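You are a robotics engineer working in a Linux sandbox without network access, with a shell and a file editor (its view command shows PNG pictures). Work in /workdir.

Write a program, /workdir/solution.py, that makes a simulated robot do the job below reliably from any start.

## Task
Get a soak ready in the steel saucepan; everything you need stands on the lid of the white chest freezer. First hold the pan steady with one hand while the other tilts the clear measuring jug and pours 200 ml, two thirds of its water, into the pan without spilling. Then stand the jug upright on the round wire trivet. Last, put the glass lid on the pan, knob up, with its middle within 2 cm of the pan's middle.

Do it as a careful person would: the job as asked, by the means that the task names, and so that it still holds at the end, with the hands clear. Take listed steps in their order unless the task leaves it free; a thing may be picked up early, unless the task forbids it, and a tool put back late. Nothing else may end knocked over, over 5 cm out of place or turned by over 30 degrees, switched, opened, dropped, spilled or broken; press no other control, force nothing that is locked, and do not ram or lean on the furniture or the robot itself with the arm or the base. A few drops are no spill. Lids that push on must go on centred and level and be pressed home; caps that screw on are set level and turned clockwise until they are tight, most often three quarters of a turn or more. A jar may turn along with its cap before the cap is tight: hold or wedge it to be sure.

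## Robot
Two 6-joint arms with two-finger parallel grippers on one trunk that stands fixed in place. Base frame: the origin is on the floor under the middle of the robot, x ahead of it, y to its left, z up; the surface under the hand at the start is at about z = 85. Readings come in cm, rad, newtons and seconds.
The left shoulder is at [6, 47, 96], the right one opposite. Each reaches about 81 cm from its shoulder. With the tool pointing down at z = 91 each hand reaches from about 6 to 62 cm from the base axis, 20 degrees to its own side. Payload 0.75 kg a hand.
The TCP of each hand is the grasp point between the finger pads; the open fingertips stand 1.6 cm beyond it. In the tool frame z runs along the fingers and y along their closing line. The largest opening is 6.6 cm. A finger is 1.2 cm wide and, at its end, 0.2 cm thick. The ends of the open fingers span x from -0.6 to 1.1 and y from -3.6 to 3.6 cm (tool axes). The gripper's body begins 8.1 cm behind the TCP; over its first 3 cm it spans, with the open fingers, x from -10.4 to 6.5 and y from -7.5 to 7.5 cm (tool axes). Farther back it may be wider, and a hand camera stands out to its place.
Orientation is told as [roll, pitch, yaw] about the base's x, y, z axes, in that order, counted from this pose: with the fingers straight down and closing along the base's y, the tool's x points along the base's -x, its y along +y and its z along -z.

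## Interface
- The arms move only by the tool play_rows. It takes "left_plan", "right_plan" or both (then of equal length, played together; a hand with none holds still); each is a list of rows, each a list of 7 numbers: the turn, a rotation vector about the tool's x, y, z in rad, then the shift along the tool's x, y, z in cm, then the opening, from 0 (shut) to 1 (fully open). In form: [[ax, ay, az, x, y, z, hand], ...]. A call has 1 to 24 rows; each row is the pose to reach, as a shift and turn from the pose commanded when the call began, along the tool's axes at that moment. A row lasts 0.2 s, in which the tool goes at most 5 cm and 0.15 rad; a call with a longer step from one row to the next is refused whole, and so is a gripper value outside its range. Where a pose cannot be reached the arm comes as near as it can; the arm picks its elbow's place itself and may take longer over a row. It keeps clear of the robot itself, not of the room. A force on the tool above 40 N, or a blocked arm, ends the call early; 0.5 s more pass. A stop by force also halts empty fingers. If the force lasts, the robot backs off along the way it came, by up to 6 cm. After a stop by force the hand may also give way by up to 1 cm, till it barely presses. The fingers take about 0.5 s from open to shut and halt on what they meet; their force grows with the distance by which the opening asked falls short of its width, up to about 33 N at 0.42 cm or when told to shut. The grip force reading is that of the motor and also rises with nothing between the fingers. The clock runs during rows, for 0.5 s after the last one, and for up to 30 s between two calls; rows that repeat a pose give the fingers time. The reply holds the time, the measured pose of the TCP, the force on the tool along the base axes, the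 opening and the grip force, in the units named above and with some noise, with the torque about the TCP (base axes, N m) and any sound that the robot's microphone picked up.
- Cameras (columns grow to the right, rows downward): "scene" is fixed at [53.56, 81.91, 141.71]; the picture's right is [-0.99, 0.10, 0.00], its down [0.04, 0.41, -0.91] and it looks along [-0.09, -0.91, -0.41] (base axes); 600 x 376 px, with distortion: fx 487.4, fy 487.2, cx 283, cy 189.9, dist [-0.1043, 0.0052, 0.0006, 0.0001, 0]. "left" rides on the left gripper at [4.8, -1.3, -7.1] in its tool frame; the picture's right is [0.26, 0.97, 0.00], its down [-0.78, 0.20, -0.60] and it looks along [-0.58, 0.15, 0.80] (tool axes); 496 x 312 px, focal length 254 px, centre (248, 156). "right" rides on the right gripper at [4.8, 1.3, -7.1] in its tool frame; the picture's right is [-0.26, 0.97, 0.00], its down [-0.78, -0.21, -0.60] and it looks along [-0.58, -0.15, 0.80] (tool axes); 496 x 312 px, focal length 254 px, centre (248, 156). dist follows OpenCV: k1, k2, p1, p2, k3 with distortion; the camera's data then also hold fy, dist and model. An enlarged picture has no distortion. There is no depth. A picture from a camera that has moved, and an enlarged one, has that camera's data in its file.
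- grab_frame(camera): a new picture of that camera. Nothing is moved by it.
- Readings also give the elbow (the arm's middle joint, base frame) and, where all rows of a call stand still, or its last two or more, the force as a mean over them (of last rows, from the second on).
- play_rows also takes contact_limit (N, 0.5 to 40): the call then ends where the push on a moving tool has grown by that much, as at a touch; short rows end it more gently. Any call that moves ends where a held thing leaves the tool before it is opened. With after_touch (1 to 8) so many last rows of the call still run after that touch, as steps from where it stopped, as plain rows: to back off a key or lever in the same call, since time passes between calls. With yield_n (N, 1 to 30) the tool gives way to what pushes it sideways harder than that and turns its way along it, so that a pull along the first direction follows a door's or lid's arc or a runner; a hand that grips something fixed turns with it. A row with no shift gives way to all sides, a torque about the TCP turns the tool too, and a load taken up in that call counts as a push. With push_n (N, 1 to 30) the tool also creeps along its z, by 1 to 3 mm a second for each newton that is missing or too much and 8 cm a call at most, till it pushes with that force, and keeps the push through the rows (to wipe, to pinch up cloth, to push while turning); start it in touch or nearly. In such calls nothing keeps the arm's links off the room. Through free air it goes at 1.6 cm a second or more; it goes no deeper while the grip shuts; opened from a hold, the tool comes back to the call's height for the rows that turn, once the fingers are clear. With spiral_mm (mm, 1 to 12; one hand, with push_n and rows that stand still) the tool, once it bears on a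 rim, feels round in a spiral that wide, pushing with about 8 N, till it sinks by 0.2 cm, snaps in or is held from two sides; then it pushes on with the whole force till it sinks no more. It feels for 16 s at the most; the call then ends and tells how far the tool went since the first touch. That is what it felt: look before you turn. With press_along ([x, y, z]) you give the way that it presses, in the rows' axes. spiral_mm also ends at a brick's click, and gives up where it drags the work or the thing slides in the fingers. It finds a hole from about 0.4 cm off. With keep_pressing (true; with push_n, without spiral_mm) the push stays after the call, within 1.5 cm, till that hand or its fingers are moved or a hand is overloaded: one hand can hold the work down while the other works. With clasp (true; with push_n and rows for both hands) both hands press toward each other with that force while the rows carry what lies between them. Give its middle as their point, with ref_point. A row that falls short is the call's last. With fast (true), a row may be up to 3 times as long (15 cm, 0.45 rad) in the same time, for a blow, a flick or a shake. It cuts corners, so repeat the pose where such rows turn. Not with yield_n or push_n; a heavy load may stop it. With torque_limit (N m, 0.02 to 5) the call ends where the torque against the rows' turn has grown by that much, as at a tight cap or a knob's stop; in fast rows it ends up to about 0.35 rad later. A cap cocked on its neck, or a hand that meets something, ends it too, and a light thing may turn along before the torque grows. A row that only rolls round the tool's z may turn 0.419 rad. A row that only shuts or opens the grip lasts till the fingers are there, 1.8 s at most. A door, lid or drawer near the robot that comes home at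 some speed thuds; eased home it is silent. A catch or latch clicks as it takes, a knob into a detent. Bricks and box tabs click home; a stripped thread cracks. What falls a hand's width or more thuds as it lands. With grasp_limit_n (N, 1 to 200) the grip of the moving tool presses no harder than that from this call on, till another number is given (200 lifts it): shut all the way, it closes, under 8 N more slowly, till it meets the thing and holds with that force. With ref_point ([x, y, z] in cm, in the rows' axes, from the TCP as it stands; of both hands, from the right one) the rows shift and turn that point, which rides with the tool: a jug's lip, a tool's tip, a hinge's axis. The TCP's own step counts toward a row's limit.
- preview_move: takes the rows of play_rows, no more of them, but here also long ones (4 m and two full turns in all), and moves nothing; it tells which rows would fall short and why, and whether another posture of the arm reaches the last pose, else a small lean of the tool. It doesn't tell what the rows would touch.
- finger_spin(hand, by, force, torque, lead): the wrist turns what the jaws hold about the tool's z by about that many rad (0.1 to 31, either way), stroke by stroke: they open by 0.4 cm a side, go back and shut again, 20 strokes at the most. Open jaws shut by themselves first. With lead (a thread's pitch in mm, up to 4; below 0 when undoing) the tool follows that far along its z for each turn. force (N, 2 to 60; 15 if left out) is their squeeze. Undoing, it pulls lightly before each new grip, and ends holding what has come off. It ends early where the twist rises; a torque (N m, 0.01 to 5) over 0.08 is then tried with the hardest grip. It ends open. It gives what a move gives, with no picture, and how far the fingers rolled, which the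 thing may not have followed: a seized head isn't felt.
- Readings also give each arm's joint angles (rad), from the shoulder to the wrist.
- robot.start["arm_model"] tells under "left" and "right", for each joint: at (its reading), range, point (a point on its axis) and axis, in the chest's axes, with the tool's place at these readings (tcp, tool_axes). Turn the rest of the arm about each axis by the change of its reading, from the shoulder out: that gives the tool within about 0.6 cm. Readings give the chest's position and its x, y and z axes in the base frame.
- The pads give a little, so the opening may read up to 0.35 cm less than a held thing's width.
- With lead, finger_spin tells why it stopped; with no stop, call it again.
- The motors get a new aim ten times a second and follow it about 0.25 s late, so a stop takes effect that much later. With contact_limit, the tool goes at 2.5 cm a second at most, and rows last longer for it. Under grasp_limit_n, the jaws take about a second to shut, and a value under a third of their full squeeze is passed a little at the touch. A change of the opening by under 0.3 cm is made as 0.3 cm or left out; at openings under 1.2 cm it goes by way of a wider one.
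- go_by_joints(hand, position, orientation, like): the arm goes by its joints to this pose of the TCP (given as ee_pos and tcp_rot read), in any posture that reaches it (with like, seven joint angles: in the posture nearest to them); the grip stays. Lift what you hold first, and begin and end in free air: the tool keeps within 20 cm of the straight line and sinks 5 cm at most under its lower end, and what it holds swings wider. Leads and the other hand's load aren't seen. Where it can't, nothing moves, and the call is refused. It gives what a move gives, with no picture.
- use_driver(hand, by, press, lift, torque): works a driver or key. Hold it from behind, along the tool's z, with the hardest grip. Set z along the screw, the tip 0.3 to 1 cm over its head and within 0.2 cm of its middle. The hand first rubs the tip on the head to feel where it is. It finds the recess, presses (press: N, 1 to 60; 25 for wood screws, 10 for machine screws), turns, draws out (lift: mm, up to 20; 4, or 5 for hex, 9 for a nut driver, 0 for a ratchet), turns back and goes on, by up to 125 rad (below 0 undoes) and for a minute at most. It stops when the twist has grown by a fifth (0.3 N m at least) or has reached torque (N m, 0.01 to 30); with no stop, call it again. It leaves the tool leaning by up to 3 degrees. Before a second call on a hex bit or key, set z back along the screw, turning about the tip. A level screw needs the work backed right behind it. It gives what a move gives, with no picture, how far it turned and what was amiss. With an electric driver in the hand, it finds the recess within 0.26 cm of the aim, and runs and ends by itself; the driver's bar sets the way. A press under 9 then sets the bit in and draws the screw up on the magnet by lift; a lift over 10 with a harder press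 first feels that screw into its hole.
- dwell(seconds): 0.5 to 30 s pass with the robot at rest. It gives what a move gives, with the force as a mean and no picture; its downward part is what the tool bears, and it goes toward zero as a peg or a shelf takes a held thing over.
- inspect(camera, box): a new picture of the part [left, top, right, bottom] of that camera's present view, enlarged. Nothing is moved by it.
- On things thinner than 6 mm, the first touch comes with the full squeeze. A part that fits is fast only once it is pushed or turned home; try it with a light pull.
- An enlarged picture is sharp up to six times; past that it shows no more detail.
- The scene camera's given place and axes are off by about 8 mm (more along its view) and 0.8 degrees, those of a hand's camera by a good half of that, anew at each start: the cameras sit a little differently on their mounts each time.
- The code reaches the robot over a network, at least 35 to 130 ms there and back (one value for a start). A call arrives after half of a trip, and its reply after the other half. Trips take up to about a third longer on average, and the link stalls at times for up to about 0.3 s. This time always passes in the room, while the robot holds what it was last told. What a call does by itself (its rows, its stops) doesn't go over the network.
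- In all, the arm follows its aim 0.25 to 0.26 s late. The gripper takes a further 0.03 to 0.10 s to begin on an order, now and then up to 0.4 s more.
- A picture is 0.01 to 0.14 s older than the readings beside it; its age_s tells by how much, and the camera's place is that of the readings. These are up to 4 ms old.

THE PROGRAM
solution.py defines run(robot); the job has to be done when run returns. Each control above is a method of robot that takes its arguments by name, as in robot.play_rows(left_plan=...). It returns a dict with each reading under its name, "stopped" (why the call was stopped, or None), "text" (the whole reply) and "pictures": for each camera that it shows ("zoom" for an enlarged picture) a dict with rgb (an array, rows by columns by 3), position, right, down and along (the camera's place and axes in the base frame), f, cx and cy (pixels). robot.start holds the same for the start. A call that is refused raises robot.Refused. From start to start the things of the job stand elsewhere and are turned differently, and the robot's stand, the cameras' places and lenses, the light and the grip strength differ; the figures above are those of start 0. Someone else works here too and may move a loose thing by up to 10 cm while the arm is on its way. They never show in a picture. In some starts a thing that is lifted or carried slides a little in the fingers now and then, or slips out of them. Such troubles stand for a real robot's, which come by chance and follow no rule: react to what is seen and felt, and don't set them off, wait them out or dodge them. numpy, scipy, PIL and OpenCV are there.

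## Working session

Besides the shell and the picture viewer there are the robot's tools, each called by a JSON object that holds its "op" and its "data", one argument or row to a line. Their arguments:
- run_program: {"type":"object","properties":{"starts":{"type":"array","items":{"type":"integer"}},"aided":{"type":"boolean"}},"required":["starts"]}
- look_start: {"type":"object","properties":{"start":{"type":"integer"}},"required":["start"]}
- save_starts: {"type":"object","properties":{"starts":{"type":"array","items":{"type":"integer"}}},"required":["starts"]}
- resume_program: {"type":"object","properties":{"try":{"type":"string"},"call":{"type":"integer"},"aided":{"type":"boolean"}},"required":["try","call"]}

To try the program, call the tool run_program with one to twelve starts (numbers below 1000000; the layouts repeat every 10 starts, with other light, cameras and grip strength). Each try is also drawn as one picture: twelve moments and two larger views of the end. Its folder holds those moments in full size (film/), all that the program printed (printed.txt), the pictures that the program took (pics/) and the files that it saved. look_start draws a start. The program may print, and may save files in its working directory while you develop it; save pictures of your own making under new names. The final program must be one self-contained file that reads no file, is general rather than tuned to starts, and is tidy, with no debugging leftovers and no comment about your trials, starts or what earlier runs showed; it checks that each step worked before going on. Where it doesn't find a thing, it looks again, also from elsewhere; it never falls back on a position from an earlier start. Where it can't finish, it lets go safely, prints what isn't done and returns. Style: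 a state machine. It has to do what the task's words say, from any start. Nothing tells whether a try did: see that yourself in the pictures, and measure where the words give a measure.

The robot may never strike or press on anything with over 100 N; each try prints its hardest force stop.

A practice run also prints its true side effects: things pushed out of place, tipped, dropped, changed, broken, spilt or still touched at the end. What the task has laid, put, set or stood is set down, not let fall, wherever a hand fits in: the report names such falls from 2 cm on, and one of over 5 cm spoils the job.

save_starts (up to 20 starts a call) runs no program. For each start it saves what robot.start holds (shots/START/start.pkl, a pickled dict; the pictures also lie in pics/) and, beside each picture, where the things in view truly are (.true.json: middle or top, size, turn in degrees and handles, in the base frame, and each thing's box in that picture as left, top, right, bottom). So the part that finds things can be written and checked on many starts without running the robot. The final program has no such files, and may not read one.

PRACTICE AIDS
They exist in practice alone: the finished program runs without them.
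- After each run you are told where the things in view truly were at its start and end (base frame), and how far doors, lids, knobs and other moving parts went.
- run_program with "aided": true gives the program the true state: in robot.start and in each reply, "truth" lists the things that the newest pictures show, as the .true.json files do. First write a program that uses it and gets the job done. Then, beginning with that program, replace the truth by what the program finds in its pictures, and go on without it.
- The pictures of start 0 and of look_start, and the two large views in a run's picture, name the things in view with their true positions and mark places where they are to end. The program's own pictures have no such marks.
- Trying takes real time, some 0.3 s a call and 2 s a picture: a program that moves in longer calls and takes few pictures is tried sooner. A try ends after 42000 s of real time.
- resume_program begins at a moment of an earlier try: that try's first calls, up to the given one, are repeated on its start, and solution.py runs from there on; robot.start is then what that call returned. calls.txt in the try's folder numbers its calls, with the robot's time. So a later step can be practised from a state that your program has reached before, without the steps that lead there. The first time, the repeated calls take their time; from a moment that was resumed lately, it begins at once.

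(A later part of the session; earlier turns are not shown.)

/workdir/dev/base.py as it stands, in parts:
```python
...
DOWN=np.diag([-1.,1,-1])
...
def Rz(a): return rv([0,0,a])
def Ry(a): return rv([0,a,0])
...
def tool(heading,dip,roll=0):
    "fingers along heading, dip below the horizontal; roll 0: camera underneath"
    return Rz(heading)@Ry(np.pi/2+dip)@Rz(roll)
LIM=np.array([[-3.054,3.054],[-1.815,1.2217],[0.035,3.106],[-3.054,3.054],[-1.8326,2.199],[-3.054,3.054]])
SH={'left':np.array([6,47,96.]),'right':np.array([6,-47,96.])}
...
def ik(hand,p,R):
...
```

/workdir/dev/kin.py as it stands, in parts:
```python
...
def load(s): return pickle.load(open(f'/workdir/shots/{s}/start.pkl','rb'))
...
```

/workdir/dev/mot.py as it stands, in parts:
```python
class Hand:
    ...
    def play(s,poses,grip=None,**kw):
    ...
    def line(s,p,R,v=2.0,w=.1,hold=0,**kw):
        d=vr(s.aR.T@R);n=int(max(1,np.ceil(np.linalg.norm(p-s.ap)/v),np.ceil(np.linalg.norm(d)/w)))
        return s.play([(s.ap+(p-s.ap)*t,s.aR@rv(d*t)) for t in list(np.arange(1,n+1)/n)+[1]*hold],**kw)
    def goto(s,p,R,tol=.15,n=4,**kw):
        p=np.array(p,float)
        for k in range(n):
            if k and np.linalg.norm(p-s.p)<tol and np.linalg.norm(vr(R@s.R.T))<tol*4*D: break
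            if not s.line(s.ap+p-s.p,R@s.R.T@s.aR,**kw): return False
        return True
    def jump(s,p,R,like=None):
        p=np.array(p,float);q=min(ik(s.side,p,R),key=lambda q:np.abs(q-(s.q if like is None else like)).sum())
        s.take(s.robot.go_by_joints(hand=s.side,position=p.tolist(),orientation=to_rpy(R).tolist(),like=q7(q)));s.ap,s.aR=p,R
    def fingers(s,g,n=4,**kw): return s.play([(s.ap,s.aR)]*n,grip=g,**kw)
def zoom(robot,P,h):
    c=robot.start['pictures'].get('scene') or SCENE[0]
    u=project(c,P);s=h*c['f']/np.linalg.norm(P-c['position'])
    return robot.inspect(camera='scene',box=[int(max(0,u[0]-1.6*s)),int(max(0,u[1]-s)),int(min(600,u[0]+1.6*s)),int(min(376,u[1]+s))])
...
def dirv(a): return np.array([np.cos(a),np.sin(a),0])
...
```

{"op": "run_program", "data": {
  "starts": [0,1,2,4],
  "aided": true
}}

```text
start 0: the program ran to its end; ended at 68 s after 57 calls; force stops 0; side effects: none; picture: runs/006_start0/film.png
truly, at the start (base frame, cm): saucepan middle [38.7, 12.2, 89.9], turned 180.0 degrees; measuring jug middle [39.6, -18.0, 92.2], turned -107.0 degrees; wire trivet top [63.0, -10.0, 86.5], turned 145.0 degrees; saucepan lid middle [72.1, 14.0, 87.9], turned -13.0 degrees; chest freezer lid middle [53.8, 10.0, 82.2], turned to -0.0 degrees (shut 0.0, open 80.0)
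truly, at the end (base frame, cm): saucepan middle [38.7, 11.8, 89.9], turned -178.0 degrees; measuring jug middle [63.5, -11.0, 93.7], turned -91.0 degrees; saucepan lid middle [72.1, 14.0, 87.9], turned -13.0 degrees; wire trivet middle [63.0, -10.0, 85.7], turned 180.0 degrees; chest freezer lid middle [53.8, 10.0, 82.2], turned to -0.0 degrees (shut 0.0, open 80.0)
truly, parts that move: chest freezer lid turns from 0 (shut) to 80 (open) degrees: -0 at the start, -0 to -0 on the way, -0 at the end
variant (5, 73, 8, 3.0)
start 0 0 0.0 q [1.06 0.43 0.66 0.   2.07 1.05] gap 6.6 tilt 0 yaw -107.0 base [ 39.99 -16.75  84.94] lip [ -4.81 -21.9   14.4 ]
bg 17 18 0.0 q [1.06 0.43 0.66 0.   2.07 1.05] gap 6.6 tilt 0 yaw -107.0 base [ 39.99 -16.75  84.94] lip [ -4.81 -21.6   14.4 ]
in 60 61 23.2 q [ 1.08  0.17  2.33 -1.51  1.18  2.45] gap 4.6 tilt 0 yaw -107.0 base [ 40.02 -16.68  85.06] lip [ -4.81 -21.69  14.6 ]
shut 96 100 25.4 q [ 1.08  0.17  2.33 -1.51  1.18  2.46] gap 0.44 tilt 0 yaw -114.0 base [ 40.47 -18.53  85.06] lip [ -3.55 -23.86  14.6 ]
lift 117 118 29.6 q [ 1.09  0.05  2.29 -1.44  1.2   2.29] gap 0.39 tilt 4 yaw -113.0 base [ 39.97 -18.93  88.49] lip [ -3.91 -23.36  17.56]
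48 187 193 42.5 q [ 0.87  0.52  1.22 -1.26  0.57  0.56] gap 0.39 tilt 48 yaw -61.0 base [55.78 -5.63 94.82] lip [ 0.78 -4.09 14.17]
50 260 264 45.1 q [ 0.91  0.58  1.1  -1.22  0.68  0.49] gap 0.39 tilt 51 yaw -63.0 base [55.77 -4.76 95.29] lip [ 1.57 -2.53 13.74]
top 424 434 48.5 q [ 1.01  0.72  0.88 -1.33  0.86  0.19] gap 0.39 tilt 72 yaw -61.0 base [55.94 -4.47 98.18] lip [ 1.16 -2.33 10.71]
back 512 520 50.0 q [ 0.89  0.6   1.11 -1.21  0.64  0.52] gap 0.39 tilt 49 yaw -62.0 base [56.35 -4.52 93.64] lip [ 1.83 -2.69 12.95]
up 650 657 53.9 q [ 0.71  0.34  1.73 -1.7   0.51  1.99] gap 0.39 tilt 4 yaw -88.0 base [55.05 -8.31 91.96] lip [  7.78 -13.    21.5 ]
over 736 743 56.3 q [ 0.62  0.54  1.48 -1.59  0.54  1.89] gap 0.39 tilt 5 yaw -95.0 base [ 63.01 -10.1   89.44] lip [ 16.66 -14.64  18.89]
down 847 854 59.5 q [ 0.62  0.59  1.51 -1.74  0.55  2.08] gap 0.39 tilt 4 yaw -96.0 base [63.36 -9.74 86.79] lip [ 17.04 -14.82  16.51]
free 991 997 63.7 q [ 0.72  0.4   1.78 -1.75  0.65  2.15] gap 2.99 tilt 0 yaw -91.0 base [63.53 -9.69 86.44] lip [ 16.71 -14.21  15.9 ]
free 997 1004 63.7 q [ 0.72  0.4   1.78 -1.75  0.65  2.15] gap 2.99 tilt 0 yaw -91.0 base [63.53 -9.69 86.44] lip [ 16.71 -14.21  15.9 ]
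pan 1133 1137 63.7 q [ 0.72  0.4   1.78 -1.75  0.65  2.15] gap 2.99 tilt 0 yaw -91.0 base [63.53 -9.69 86.44] lip [ 16.71 -14.21  15.9 ]

start 1: the program ran to its end; ended at 69 s after 61 calls; force stops 0; side effects: none; picture: runs/006_start1/film.png
truly, at the start (base frame, cm): saucepan middle [38.7, 12.3, 89.9], turned -180.0 degrees; measuring jug middle [34.6, -8.8, 92.2], turned -82.0 degrees; wire trivet top [63.0, -10.0, 86.5], turned 145.0 degrees; saucepan lid middle [70.8, 18.1, 87.9], turned -50.0 degrees; chest freezer lid middle [53.8, 10.0, 82.2], turned to -0.0 degrees (shut 0.0, open 80.0)
truly, at the end (base frame, cm): saucepan middle [45.1, 9.2, 89.9], turned -179.0 degrees; measuring jug middle [64.2, -11.0, 93.7], turned -91.0 degrees; wire trivet top [63.0, -10.0, 86.5], turned 145.0 degrees; saucepan lid middle [70.8, 18.1, 87.9], turned -50.0 degrees; wire trivet middle [63.0, -10.0, 85.7], turned 180.0 degrees; chest freezer lid middle [53.8, 10.0, 82.2], turned to -0.0 degrees (shut 0.0, open 80.0)
truly, parts that move: chest freezer lid turns from 0 (shut) to 80 (open) degrees: -0 at the start, -0 to -0 on the way, -0 at the end
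variant (15, 73, 3, 3.0)
start 0 0 0.0 q [1.06 0.43 0.66 0.   2.07 1.05] gap 6.59 tilt 0 yaw -82.0 base [34.41 -7.51 84.94] lip [-13.69 -12.51  14.4 ]
bg 16 17 0.0 q [1.06 0.43 0.66 0.   2.07 1.05] gap 6.59 tilt 0 yaw -82.0 base [34.41 -7.51 84.94] lip [-20.09  -9.41  14.4 ]
in 39 39 23.7 q [ 1.15  0.17  2.32 -1.81  0.96  2.47] gap 4.58 tilt 0 yaw -77.0 base [35.01 -7.03 84.94] lip [-20.06  -9.02  14.39]
shut 45 45 25.7 q [ 1.15  0.18  2.32 -1.81  0.96  2.48] gap 0.99 tilt 0 yaw -77.0 base [34.99 -7.04 85.06] lip [-20.04  -9.21  14.6 ]
lift 59 60 30.1 q [ 1.15  0.06  2.28 -1.7   0.94  2.28] gap 0.99 tilt 3 yaw -73.0 base [34.52 -8.01 86.89] lip [-21.32  -9.47  15.95]
48 126 129 43.5 q [ 0.82  0.6   1.11 -1.54  0.68  0.86] gap 0.96 tilt 50 yaw -71.0 base [62.45 -8.13 96.61] lip [ 3.84 -2.41 15.32]
50 216 219 46.9 q [ 0.78  0.56  1.26 -1.73  0.48  1.04] gap 0.96 tilt 50 yaw -62.0 base [62.43 -7.05 94.09] lip [ 1.83 -2.2  12.88]
top 390 394 51.1 q [ 0.89  0.56  1.13 -1.68  0.61  0.57] gap 0.93 tilt 72 yaw -66.0 base [ 61.23  -7.62 101.78] lip [ 1.31 -2.16 14.31]
back 461 466 52.5 q [ 0.77  0.52  1.28 -1.7   0.44  1.02] gap 0.93 tilt 49 yaw -60.0 base [61.73 -6.8  95.35] lip [ 0.56 -2.4  14.62]
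up 524 525 56.2 q [ 0.64  0.4   1.71 -1.97  0.62  2.27] gap 0.96 tilt 7 yaw -83.0 base [59.95 -9.91 90.84] lip [  5.71 -11.75  20.29]
over 531 532 58.2 q [ 0.69  0.52  1.57 -1.74  0.83  2.15] gap 0.96 tilt 7 yaw -95.0 base [ 62.84 -10.01  89.66] lip [ 10.16 -12.04  19.2 ]
down 540 541 61.2 q [ 0.68  0.58  1.58 -1.83  0.84  2.28] gap 0.93 tilt 7 yaw -95.0 base [63.36 -9.53 87.  ] lip [ 10.63 -11.92  16.72]
free 589 591 65.1 q [ 0.82  0.44  1.8  -1.78  0.95  2.31] gap 2.94 tilt 0 yaw -91.0 base [64.23 -9.7  86.44] lip [ 11.02 -11.5   15.89]
free 591 592 65.1 q [ 0.82  0.44  1.8  -1.78  0.95  2.31] gap 2.94 tilt 0 yaw -91.0 base [64.23 -9.7  86.44] lip [ 11.02 -11.5   15.89]
pan 598 599 65.1 q [ 0.82  0.44  1.8  -1.78  0.95  2.31] gap 2.94 tilt 0 yaw -91.0 base [64.23 -9.7  86.44] lip [ 11.02 -11.5   15.89]

start 2: the program ran to its end; ended at 74 s after 61 calls; force stops 0; side effects: none; picture: runs/006_start2/film.png
truly, at the start (base frame, cm): saucepan middle [38.7, 7.2, 89.9], turned 180.0 degrees; measuring jug middle [36.9, -12.6, 92.2], turned -99.0 degrees; wire trivet top [63.0, -15.0, 86.5], turned 145.0 degrees; saucepan lid middle [71.9, 20.4, 87.9], turned -110.0 degrees; chest freezer lid middle [53.8, 5.0, 82.2], turned to -0.0 degrees (shut 0.0, open 80.0)
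truly, at the end (base frame, cm): saucepan middle [38.7, 7.5, 89.9], turned 179.0 degrees; measuring jug middle [63.4, -16.1, 93.7], turned -94.0 degrees; wire trivet top [63.0, -15.0, 86.5], turned 145.0 degrees; saucepan lid middle [71.9, 20.4, 87.9], turned -110.0 degrees; wire trivet middle [63.0, -15.0, 85.7], turned 180.0 degrees; chest freezer lid middle [53.8, 5.0, 82.2], turned to -0.0 degrees (shut 0.0, open 80.0)
truly, parts that move: chest freezer lid turns from 0 (shut) to 80 (open) degrees: -0 at the start, -0 to -0 on the way, -0 at the end
variant (8, 73, 6, -4.0)
start 0 0 0.0 q [1.06 0.47 0.58 0.   2.1  1.06] gap 6.6 tilt 0 yaw -99.0 base [ 37.13 -11.32  84.94] lip [ -8.58 -11.24  14.39]
bg 18 19 0.0 q [1.06 0.47 0.58 0.   2.1  1.06] gap 6.6 tilt 0 yaw -99.0 base [ 37.13 -11.32  84.94] lip [ -8.58 -11.54  14.39]
in 63 64 26.7 q [ 1.19  0.2   2.27 -1.52  1.16  2.43] gap 4.61 tilt 0 yaw -98.0 base [ 37.09 -11.31  84.94] lip [ -8.81 -11.51  14.4 ]
shut 100 104 28.9 q [ 1.19  0.2   2.27 -1.52  1.15  2.43] gap 0.53 tilt 0 yaw -103.0 base [ 37.53 -13.25  85.06] lip [ -7.76 -13.74  14.6 ]
lift 123 125 33.0 q [ 1.19  0.1   2.23 -1.46  1.18  2.27] gap 0.53 tilt 3 yaw -103.0 base [ 37.2  -13.58  88.49] lip [ -8.07 -13.16  17.55]
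48 175 176 47.1 q [ 0.96  0.47  1.13 -1.17  0.72  0.45] gap 0.53 tilt 48 yaw -59.0 base [ 52.13  -2.96 100.1 ] lip [-3.09  2.81 19.53]
50 213 217 49.5 q [ 0.99  0.54  1.01 -1.19  0.83  0.41] gap 0.53 tilt 51 yaw -63.0 base [ 52.57  -2.96 100.59] lip [-1.63  3.67 19.04]
top 382 394 53.1 q [ 1.08  0.69  0.91 -1.41  0.95  0.25] gap 0.53 tilt 72 yaw -61.0 base [52.64 -2.97 99.68] lip [-2.14  3.57 12.21]
back 496 509 55.0 q [ 0.97  0.55  1.04 -1.16  0.79  0.44] gap 0.53 tilt 49 yaw -60.0 base [52.72 -2.21 98.63] lip [-2.42  3.65 17.96]
up 685 693 59.6 q [ 0.64  0.26  1.85 -1.77  0.5   2.07] gap 0.53 tilt 3 yaw -88.0 base [ 54.73 -12.71  91.88] lip [  7.38 -13.2   21.51]
over 792 799 62.3 q [ 0.56  0.47  1.59 -1.63  0.55  1.92] gap 0.53 tilt 4 yaw -96.0 base [ 63.13 -15.1   89.44] lip [ 16.87 -15.25  18.9 ]
down 922 929 65.5 q [ 0.56  0.52  1.62 -1.79  0.54  2.11] gap 0.51 tilt 3 yaw -95.0 base [ 63.12 -14.9   86.76] lip [ 16.74 -15.23  16.31]
free 1105 1112 70.2 q [ 0.65  0.33  1.88 -1.76  0.63  2.15] gap 3.01 tilt 0 yaw -94.0 base [ 63.5  -14.79  86.44] lip [ 17.04 -14.94  15.9 ]
free 1112 1120 70.2 q [ 0.65  0.33  1.88 -1.76  0.63  2.15] gap 3.01 tilt 0 yaw -94.0 base [ 63.5  -14.79  86.44] lip [ 17.04 -14.94  15.9 ]
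pan 1253 1261 70.2 q [ 0.65  0.33  1.88 -1.76  0.63  2.15] gap 3.01 tilt 0 yaw -94.0 base [ 63.5  -14.79  86.44] lip [ 17.04 -14.94  15.9 ]

start 4: the program ran to its end; ended at 62 s after 58 calls; force stops 0; side effects: none; picture: runs/006_start4/film.png
truly, at the start (base frame, cm): saucepan middle [38.7, 12.2, 89.9], turned 180.0 degrees; measuring jug middle [35.1, -8.9, 92.2], turned -99.0 degrees; wire trivet top [63.0, -10.0, 86.5], turned 145.0 degrees; saucepan lid middle [67.9, 15.4, 87.9], turned -180.0 degrees; chest freezer lid middle [53.8, 10.0, 82.2], turned to -0.0 degrees (shut 0.0, open 80.0)
truly, at the end (base frame, cm): saucepan middle [38.7, 12.5, 89.9], turned 179.0 degrees; measuring jug middle [63.3, -10.9, 93.7], turned -93.0 degrees; wire trivet top [63.0, -10.0, 86.5], turned 145.0 degrees; saucepan lid middle [67.9, 15.4, 87.9], turned -180.0 degrees; wire trivet middle [63.0, -10.0, 85.7], turned 180.0 degrees; chest freezer lid middle [53.8, 10.0, 82.2], turned to -0.0 degrees (shut 0.0, open 80.0)
truly, parts that move: chest freezer lid turns from 0 (shut) to 80 (open) degrees: -0 at the start, -0 to -0 on the way, -0 at the end
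variant (3, 76, 3, 4.0)
start 0 0 0.0 q [1.05 0.33 0.82 0.   2.01 1.05] gap 6.6 tilt 0 yaw -99.0 base [35.33 -7.62 84.94] lip [-10.38 -12.54  14.39]
bg 15 16 0.0 q [1.05 0.33 0.82 0.   2.01 1.05] gap 6.6 tilt 0 yaw -99.0 base [35.33 -7.62 84.94] lip [-10.38 -12.84  14.39]
in 55 55 21.9 q [ 1.27  0.27  2.16 -1.44  1.22  2.38] gap 4.6 tilt 0 yaw -99.0 base [35.33 -7.62 84.94] lip [-10.38 -12.84  14.39]
shut 74 75 24.1 q [ 1.27  0.27  2.16 -1.45  1.22  2.4 ] gap 0.64 tilt 0 yaw -100.0 base [35.16 -9.03 85.06] lip [-10.49 -14.45  14.6 ]
lift 88 89 28.1 q [ 1.27  0.18  2.12 -1.39  1.24  2.25] gap 0.59 tilt 7 yaw -100.0 base [34.88 -9.93 87.84] lip [-10.65 -13.58  16.37]
48 130 131 40.0 q [ 0.87  0.53  1.22 -1.37  0.6   0.75] gap 0.59 tilt 48 yaw -61.0 base [56.26 -4.97 95.41] lip [ 1.65 -3.83 14.81]
50 144 148 41.2 q [ 0.89  0.55  1.19 -1.38  0.65  0.74] gap 0.59 tilt 50 yaw -62.0 base [56.19 -4.78 95.26] lip [ 1.74 -3.39 14.13]
top 241 248 43.2 q [ 1.01  0.69  0.95 -1.49  0.87  0.34] gap 0.59 tilt 75 yaw -62.0 base [56.32 -4.87 99.42] lip [ 1.86 -3.34 11.12]
back 329 336 44.6 q [ 0.88  0.59  1.18 -1.38  0.65  0.74] gap 0.57 tilt 49 yaw -61.0 base [56.57 -4.46 93.47] lip [ 2.04 -3.21 12.66]
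up 467 471 48.2 q [ 0.74  0.37  1.72 -1.68  0.61  2.08] gap 0.57 tilt 1 yaw -87.0 base [54.53 -7.5  91.06] lip [  7.18 -12.81  20.61]
over 575 578 51.1 q [ 0.64  0.56  1.46 -1.56  0.64  1.94] gap 0.45 tilt 4 yaw -97.0 base [ 62.76 -10.1   89.04] lip [ 16.68 -15.27  18.5 ]
down 672 676 53.9 q [ 0.62  0.61  1.48 -1.71  0.59  2.1 ] gap 0.44 tilt 3 yaw -95.0 base [63.24 -9.63 86.8 ] lip [ 16.82 -15.31  16.52]
free 842 845 58.7 q [ 0.72  0.42  1.75 -1.72  0.67  2.18] gap 2.94 tilt 0 yaw -93.0 base [63.38 -9.59 86.44] lip [ 16.84 -14.73  15.9 ]
free 845 849 58.7 q [ 0.72  0.42  1.75 -1.72  0.67  2.18] gap 2.94 tilt 0 yaw -93.0 base [63.38 -9.59 86.44] lip [ 16.84 -14.73  15.9 ]
pan 958 963 58.7 q [ 0.72  0.42  1.75 -1.72  0.67  2.18] gap 2.94 tilt 0 yaw -93.0 base [63.38 -9.59 86.44] lip [ 16.84 -14.73  15.9 ]
```

```bash
cd /workdir; for d in $(ls -d runs/* | tail -4); do echo $d; cat $d/printed.txt | sed 's/q \[.*\] gap/gap/' | grep -v '^bg\|^in\|^free\|^pan\|^48'; done
```

```text
runs/006_start0
variant (5, 73, 8, 3.0)
start 0 0 0.0 gap 6.6 tilt 0 yaw -107.0 base [ 39.99 -16.75  84.94] lip [ -4.81 -21.9   14.4 ]
shut 96 100 25.4 gap 0.44 tilt 0 yaw -114.0 base [ 40.47 -18.53  85.06] lip [ -3.55 -23.86  14.6 ]
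lift 117 118 29.6 gap 0.39 tilt 4 yaw -113.0 base [ 39.97 -18.93  88.49] lip [ -3.91 -23.36  17.56]
50 260 264 45.1 gap 0.39 tilt 51 yaw -63.0 base [55.77 -4.76 95.29] lip [ 1.57 -2.53 13.74]
top 424 434 48.5 gap 0.39 tilt 72 yaw -61.0 base [55.94 -4.47 98.18] lip [ 1.16 -2.33 10.71]
back 512 520 50.0 gap 0.39 tilt 49 yaw -62.0 base [56.35 -4.52 93.64] lip [ 1.83 -2.69 12.95]
up 650 657 53.9 gap 0.39 tilt 4 yaw -88.0 base [55.05 -8.31 91.96] lip [  7.78 -13.    21.5 ]
over 736 743 56.3 gap 0.39 tilt 5 yaw -95.0 base [ 63.01 -10.1   89.44] lip [ 16.66 -14.64  18.89]
down 847 854 59.5 gap 0.39 tilt 4 yaw -96.0 base [63.36 -9.74 86.79] lip [ 17.04 -14.82  16.51]
runs/006_start1
variant (15, 73, 3, 3.0)
start 0 0 0.0 gap 6.59 tilt 0 yaw -82.0 base [34.41 -7.51 84.94] lip [-13.69 -12.51  14.4 ]
shut 45 45 25.7 gap 0.99 tilt 0 yaw -77.0 base [34.99 -7.04 85.06] lip [-20.04  -9.21  14.6 ]
lift 59 60 30.1 gap 0.99 tilt 3 yaw -73.0 base [34.52 -8.01 86.89] lip [-21.32  -9.47  15.95]
50 216 219 46.9 gap 0.96 tilt 50 yaw -62.0 base [62.43 -7.05 94.09] lip [ 1.83 -2.2  12.88]
top 390 394 51.1 gap 0.93 tilt 72 yaw -66.0 base [ 61.23  -7.62 101.78] lip [ 1.31 -2.16 14.31]
back 461 466 52.5 gap 0.93 tilt 49 yaw -60.0 base [61.73 -6.8  95.35] lip [ 0.56 -2.4  14.62]
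up 524 525 56.2 gap 0.96 tilt 7 yaw -83.0 base [59.95 -9.91 90.84] lip [  5.71 -11.75  20.29]
over 531 532 58.2 gap 0.96 tilt 7 yaw -95.0 base [ 62.84 -10.01  89.66] lip [ 10.16 -12.04  19.2 ]
down 540 541 61.2 gap 0.93 tilt 7 yaw -95.0 base [63.36 -9.53 87.  ] lip [ 10.63 -11.92  16.72]
runs/006_start2
variant (8, 73, 6, -4.0)
start 0 0 0.0 gap 6.6 tilt 0 yaw -99.0 base [ 37.13 -11.32  84.94] lip [ -8.58 -11.24  14.39]
shut 100 104 28.9 gap 0.53 tilt 0 yaw -103.0 base [ 37.53 -13.25  85.06] lip [ -7.76 -13.74  14.6 ]
lift 123 125 33.0 gap 0.53 tilt 3 yaw -103.0 base [ 37.2  -13.58  88.49] lip [ -8.07 -13.16  17.55]
50 213 217 49.5 gap 0.53 tilt 51 yaw -63.0 base [ 52.57  -2.96 100.59] lip [-1.63  3.67 19.04]
top 382 394 53.1 gap 0.53 tilt 72 yaw -61.0 base [52.64 -2.97 99.68] lip [-2.14  3.57 12.21]
back 496 509 55.0 gap 0.53 tilt 49 yaw -60.0 base [52.72 -2.21 98.63] lip [-2.42  3.65 17.96]
up 685 693 59.6 gap 0.53 tilt 3 yaw -88.0 base [ 54.73 -12.71  91.88] lip [  7.38 -13.2   21.51]
over 792 799 62.3 gap 0.53 tilt 4 yaw -96.0 base [ 63.13 -15.1   89.44] lip [ 16.87 -15.25  18.9 ]
down 922 929 65.5 gap 0.51 tilt 3 yaw -95.0 base [ 63.12 -14.9   86.76] lip [ 16.74 -15.23  16.31]
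runs/006_start4
variant (3, 76, 3, 4.0)
start 0 0 0.0 gap 6.6 tilt 0 yaw -99.0 base [35.33 -7.62 84.94] lip [-10.38 -12.54  14.39]
shut 74 75 24.1 gap 0.64 tilt 0 yaw -100.0 base [35.16 -9.03 85.06] lip [-10.49 -14.45  14.6 ]
lift 88 89 28.1 gap 0.59 tilt 7 yaw -100.0 base [34.88 -9.93 87.84] lip [-10.65 -13.58  16.37]
50 144 148 41.2 gap 0.59 tilt 50 yaw -62.0 base [56.19 -4.78 95.26] lip [ 1.74 -3.39 14.13]
top 241 248 43.2 gap 0.59 tilt 75 yaw -62.0 base [56.32 -4.87 99.42] lip [ 1.86 -3.34 11.12]
back 329 336 44.6 gap 0.57 tilt 49 yaw -61.0 base [56.57 -4.46 93.47] lip [ 2.04 -3.21 12.66]
up 467 471 48.2 gap 0.57 tilt 1 yaw -87.0 base [54.53 -7.5  91.06] lip [  7.18 -12.81  20.61]
over 575 578 51.1 gap 0.45 tilt 4 yaw -97.0 base [ 62.76 -10.1   89.04] lip [ 16.68 -15.27  18.5 ]
down 672 676 53.9 gap 0.44 tilt 3 yaw -95.0 base [63.24 -9.63 86.8 ] lip [ 16.82 -15.31  16.52]
```

```bash
cd /workdir; cat > dev/show.py <<'E'
import sys,pickle,numpy as np,cv2
def get(run,tag,k=0):
    L=pickle.load(open(f'/workdir/runs/{run}/log.pkl','rb'))
    e=[x for x in L if x[0]==tag][k]
    return list(e[2]['pictures'].values())[0],e[1],e[2]
def mont(ims,cols,f='/tmp/m.png',scale=1):
    h=max(i.shape[0] for i in ims);w=max(i.shape[1] for i in ims)
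    W=np.zeros((h*((len(ims)+cols-1)//cols),w*cols,3),np.uint8)
    for k,i in enumerate(ims): W[h*(k//cols):h*(k//cols)+i.shape[0],w*(k%cols):w*(k%cols)+i.shape[1]]=i if i.ndim==3 else i[...,None]
    if scale!=1: W=cv2.resize(W,None,fx=scale,fy=scale,interpolation=cv2.INTER_AREA if scale<1 else cv2.INTER_CUBIC)
    cv2.imwrite(f,W[...,::-1])
E
python3 - <<'E'
import sys; sys.path.insert(0,'/workdir/dev')
from show import *
ims=[]
for s in(0,1,2,4):
    r=f'006_start{s}'
    ims+=[get(r,'top')[0]['rgb'],get(r,'over')[0]['rgb'],get(r,'free',1)[0]['rgb']]
mont(ims,3)
E
```

```text
(no output)
```

View /tmp/m.png

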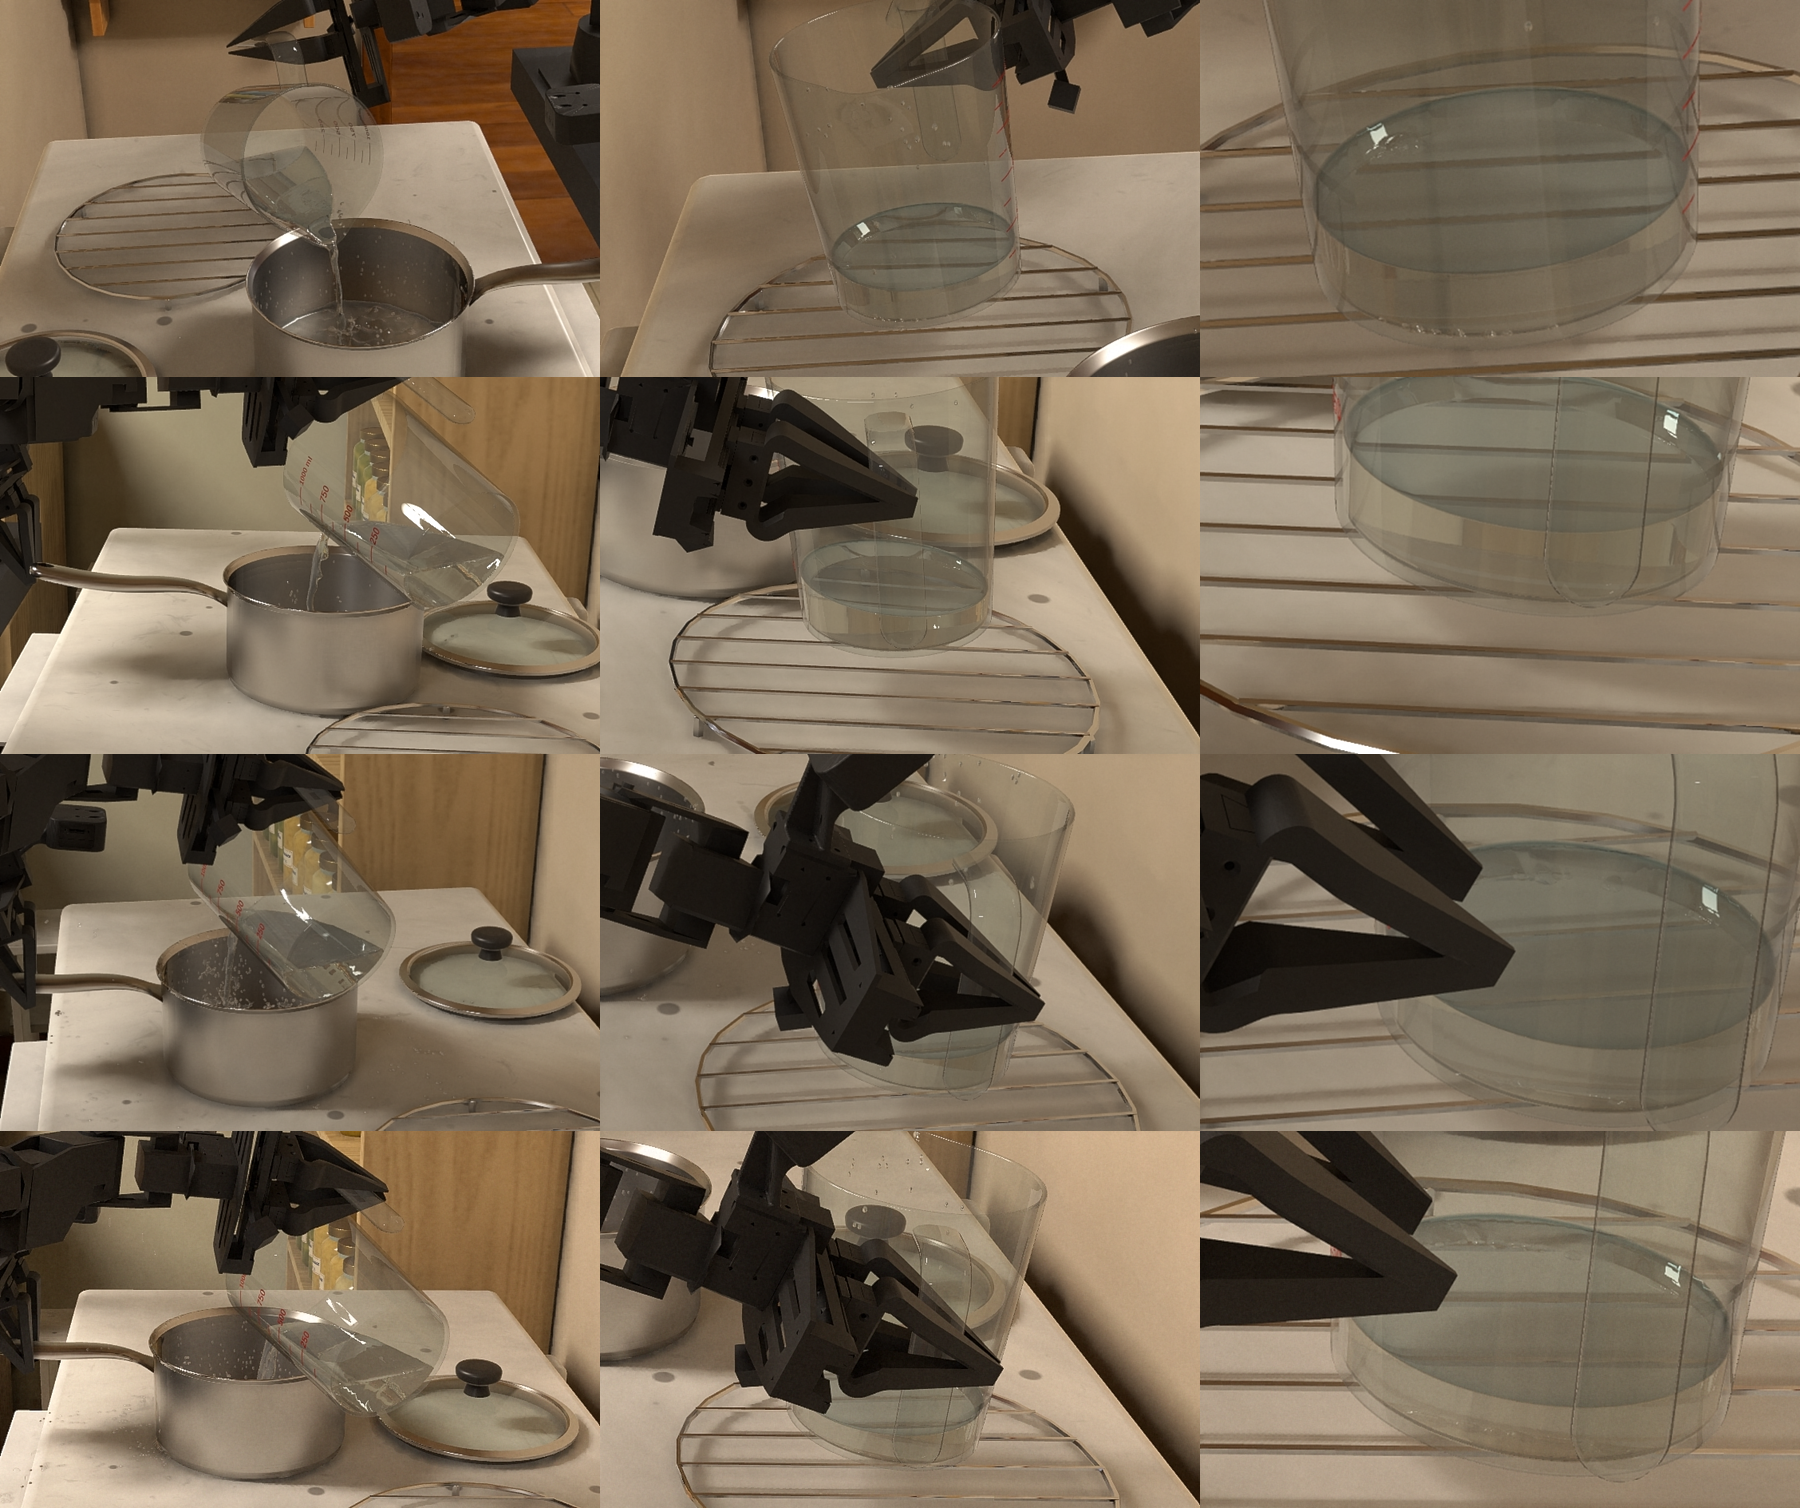

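```bash
cd /workdir; cat > /tmp/body.py <<'E'
def wrap(a): return (a+np.pi)%(2*np.pi)-np.pi
CAM={'left':(np.array([4.8,-1.3,-7.1]),np.array([-.58,.15,.8])),'right':(np.array([4.8,1.3,-7.1]),np.array([-.58,-.15,.8]))}
def run(robot):
    Rr=Hand(robot,'right');L=Hand(robot,'left');log=[];T={o['name']:o for o in robot.start['truth']};out=[]
    def note(r):
        T.update({o['name']:o for o in r['truth']});return r
    def pic(t,h): r=note(robot.grab_frame(camera=h.side));log.append((t,h.r,r,dict(T)))
    def zm(t,p,s): r=note(zoom(robot,np.array(p,float),s));log.append((t,Rr.r,r,dict(T)))
    def jug(): o=T['measuring jug'];y=o['yaw']*D;J=np.array(o['centre'])-1.35*dirv(y);J[2]=85;return J,y
    def panp(): o=T['saucepan'];y=o['yaw']*D;J=np.array(o['centre'])-8.3*dirv(y);J[2]=85;return J,y
    def lid(): J=np.array(T['saucepan lid']['centre']);J[2]=85;return J
    def az(h,p): d=p-SH[h.side];return np.arctan2(d[1],d[0])
    def over(h,P,dist,heading,dip):
        R=tool(heading,dip);d=R@np.array([-np.sin(24*D),0,np.cos(24*D)]);p=P-dist*d-R@CAM[h.side][0]
        h.jump(p,R)
    try:
        zm('table',[52,0,88],24);J,y=jug();P,py=panp()
        zm('zjug',J+[0,0,7],11);zm('zpan',P+[-5,0,5],14);zm('zlid',lid()+[0,0,3],8);zm('ztrivet',np.array(T['wire trivet'].get('top',T['wire trivet'].get('centre'))),9)
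        over(L,P+[-8,0,8],36,-35*D,85*D);pic('toppan',L)
        over(Rr,J+[0,0,8],27,az(Rr,J),90*D);pic('topjug',Rr)
        # turn the jug by its wall
        J,y=jug();y1=az(Rr,J)-135*D;turn=wrap(y1-y)
        if abs(turn)>35*D:
            best=None
            for phi in np.array([60,90,120,-60,-90,-120])*D:
                for s in(1,-1):
                    G=5.65*dirv(phi)+[0,0,12.8];RG=Rz(phi)@Ry(4*D)@Rz(s*np.pi/2)@DOWN
                    qs=[ik('right',J+Rz(y+np.pi+turn*t)@G+[0,0,dz],Rz(y+np.pi+turn*t)@RG) for t,dz in[(0,7)]+[(t,2) for t in np.linspace(0,1,9)]]
                    if all(qs):
                        qs=np.array([q[0] for q in qs])
                        if np.abs(np.diff(qs,axis=0)).max()<1:
                            m=min((qs-LIM[:,0]).min(),(LIM[:,1]-qs).min())
                            if best is None or m>best[0]: best=(m,G,RG,phi)
            m,G,RG,phi=best;Rj=Rz(y+np.pi)
            Rr.jump(J+Rj@G+[0,0,7],Rj@RG);Rr.fingers(.7);pic('prepinch',Rr)
            Rr.goto(J+Rj@G,Rj@RG,v=1);pic('prepinch',Rr);Rr.fingers(0,6);g0=Rr.gap
            Rr.goto(J+Rj@G+[0,0,2],Rj@RG,v=.7,n=2);pic('pinched',Rr);zm('zpinched',J+[0,0,9],12);o=T['measuring jug'];out.append(('pinch',int(phi/D),g0,Rr.gap,o['tilt'],o['foot_top_z']))
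            dp=Rr.ap-Rr.p;n=int(abs(turn)/.1)+1
            Rr.play([(J+Rz(turn*t)@Rj@G+[0,0,2]+dp,Rz(turn*t)@Rj@RG) for t in np.arange(1,n+1)/n])
            Rj=Rz(turn)@Rj;Rr.goto(J+Rj@G+[0,0,-.3],Rj@RG,v=.5,n=2);Rr.fingers(.6,5);Rr.line(Rr.ap+[0,0,7],Rr.aR);pic('unpinched',Rr)
            J2,y=jug();out.append(('turned',J2-J,int(wrap(y-y1)/D),T['measuring jug']['tilt']));J=J2
        # handle views
        G=np.array([-9.4,0,10.0]);RG=tool(-np.pi/2,20*D);Rj=Rz(y+np.pi);p=J+Rj@G;R=Rj@RG
        Rr.jump(p-14*R[:,2]+[0,0,8],R);Rr.fingers(.7)
        for d in(14,7):
            Rr.goto(p-d*R[:,2]-.5*R[:,1],R,n=2);pic('pre',Rr)
        Rr.goto(p-14*R[:,2]+[0,0,8],R,n=1)
        # pan
        P,py=panp();RL=tool(py+np.pi,60*D);g=P+21.5*dirv(py)+[0,0,8.8]
        L.jump(g-13*RL[:,2],RL);L.fingers(1);pic('prepan',L);P,py=panp();g=P+21.5*dirv(py)+[0,0,8.8]
        L.goto(g-6*RL[:,2],RL,n=2);pic('prepan',L);L.goto(g,RL,n=2);pic('prepan',L);L.fingers(0,6,grasp_limit_n=15);pic('heldpan',L);out.append(('pan',L.gap))
        L.fingers(1,grasp_limit_n=200);L.goto(g+[0,0,14],RL,n=1)
        # lid
        K=lid()+[0,0,5.4];h=az(L,K);dip=max(d for d in range(20,46) if np.linalg.norm(K-19.97*tool(h,d*D)[:,2]-SH['left'])<58.3 or d==20)
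        R=tool(h,dip*D);over(L,K-[0,0,3],36,h,70*D);pic('toplid',L)
        L.jump(K-14*R[:,2]+[0,0,4],R);pic('prelid',L);K=lid()+[0,0,5.4]
        L.goto(K-6*R[:,2],R,n=2);pic('prelid',L);L.goto(K,R,v=1,n=3);pic('prelid',L);zm('zlidin',K,9);L.fingers(0,6);g0=L.gap
        L.goto(K+[0,0,3]-1*dirv(h),R,v=.7,n=2);pic('heldlid',L);o=T['saucepan lid'];out.append(('lid',dip,g0,L.gap,o['tilt'],np.array(o['handles'][0])-L.p))
        P,py=panp();h2=az(L,P);R2=tool(h2,dip*D);K2=P+[0,0,14.3]
        L.goto(K+[0,0,13]-3*dirv(h),R,n=1);L.goto(K2+[0,0,4],R2,n=2);pic('overpan',L);zm('zoverpan',P+[0,0,10],11)
        o=T['saucepan lid'];e=np.array(o['handles'][0])-L.p;out.append(('over',L.gap,o['tilt'],e,L.q))
        K2[:2]-=e[:2];L.goto(K2+[0,0,2],R2,n=2);zs=[]
        for k in range(4): L.line(L.ap-[0,0,1.2],L.aR,v=.4);zs.append((round(L.p[2],2),L.F[2]))
        out.append(zs);L.fingers(1,5);L.line(L.ap-8*L.aR[:,2]+[0,0,3],L.aR);zm('zdone',P+[0,0,10],11)
        over(L,P+[0,0,10],30,h2,85*D);pic('done',L);o=T['saucepan lid'];out.append(('end',np.array(o['centre'])-panp()[0],o['tilt']))
    finally:
        for o in out: print(*o)
        pickle.dump(log,open('log.pkl','wb'))
E
cat dev/base.py dev/mot.py /tmp/body.py > solution.py
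```

```text
(no output)
```

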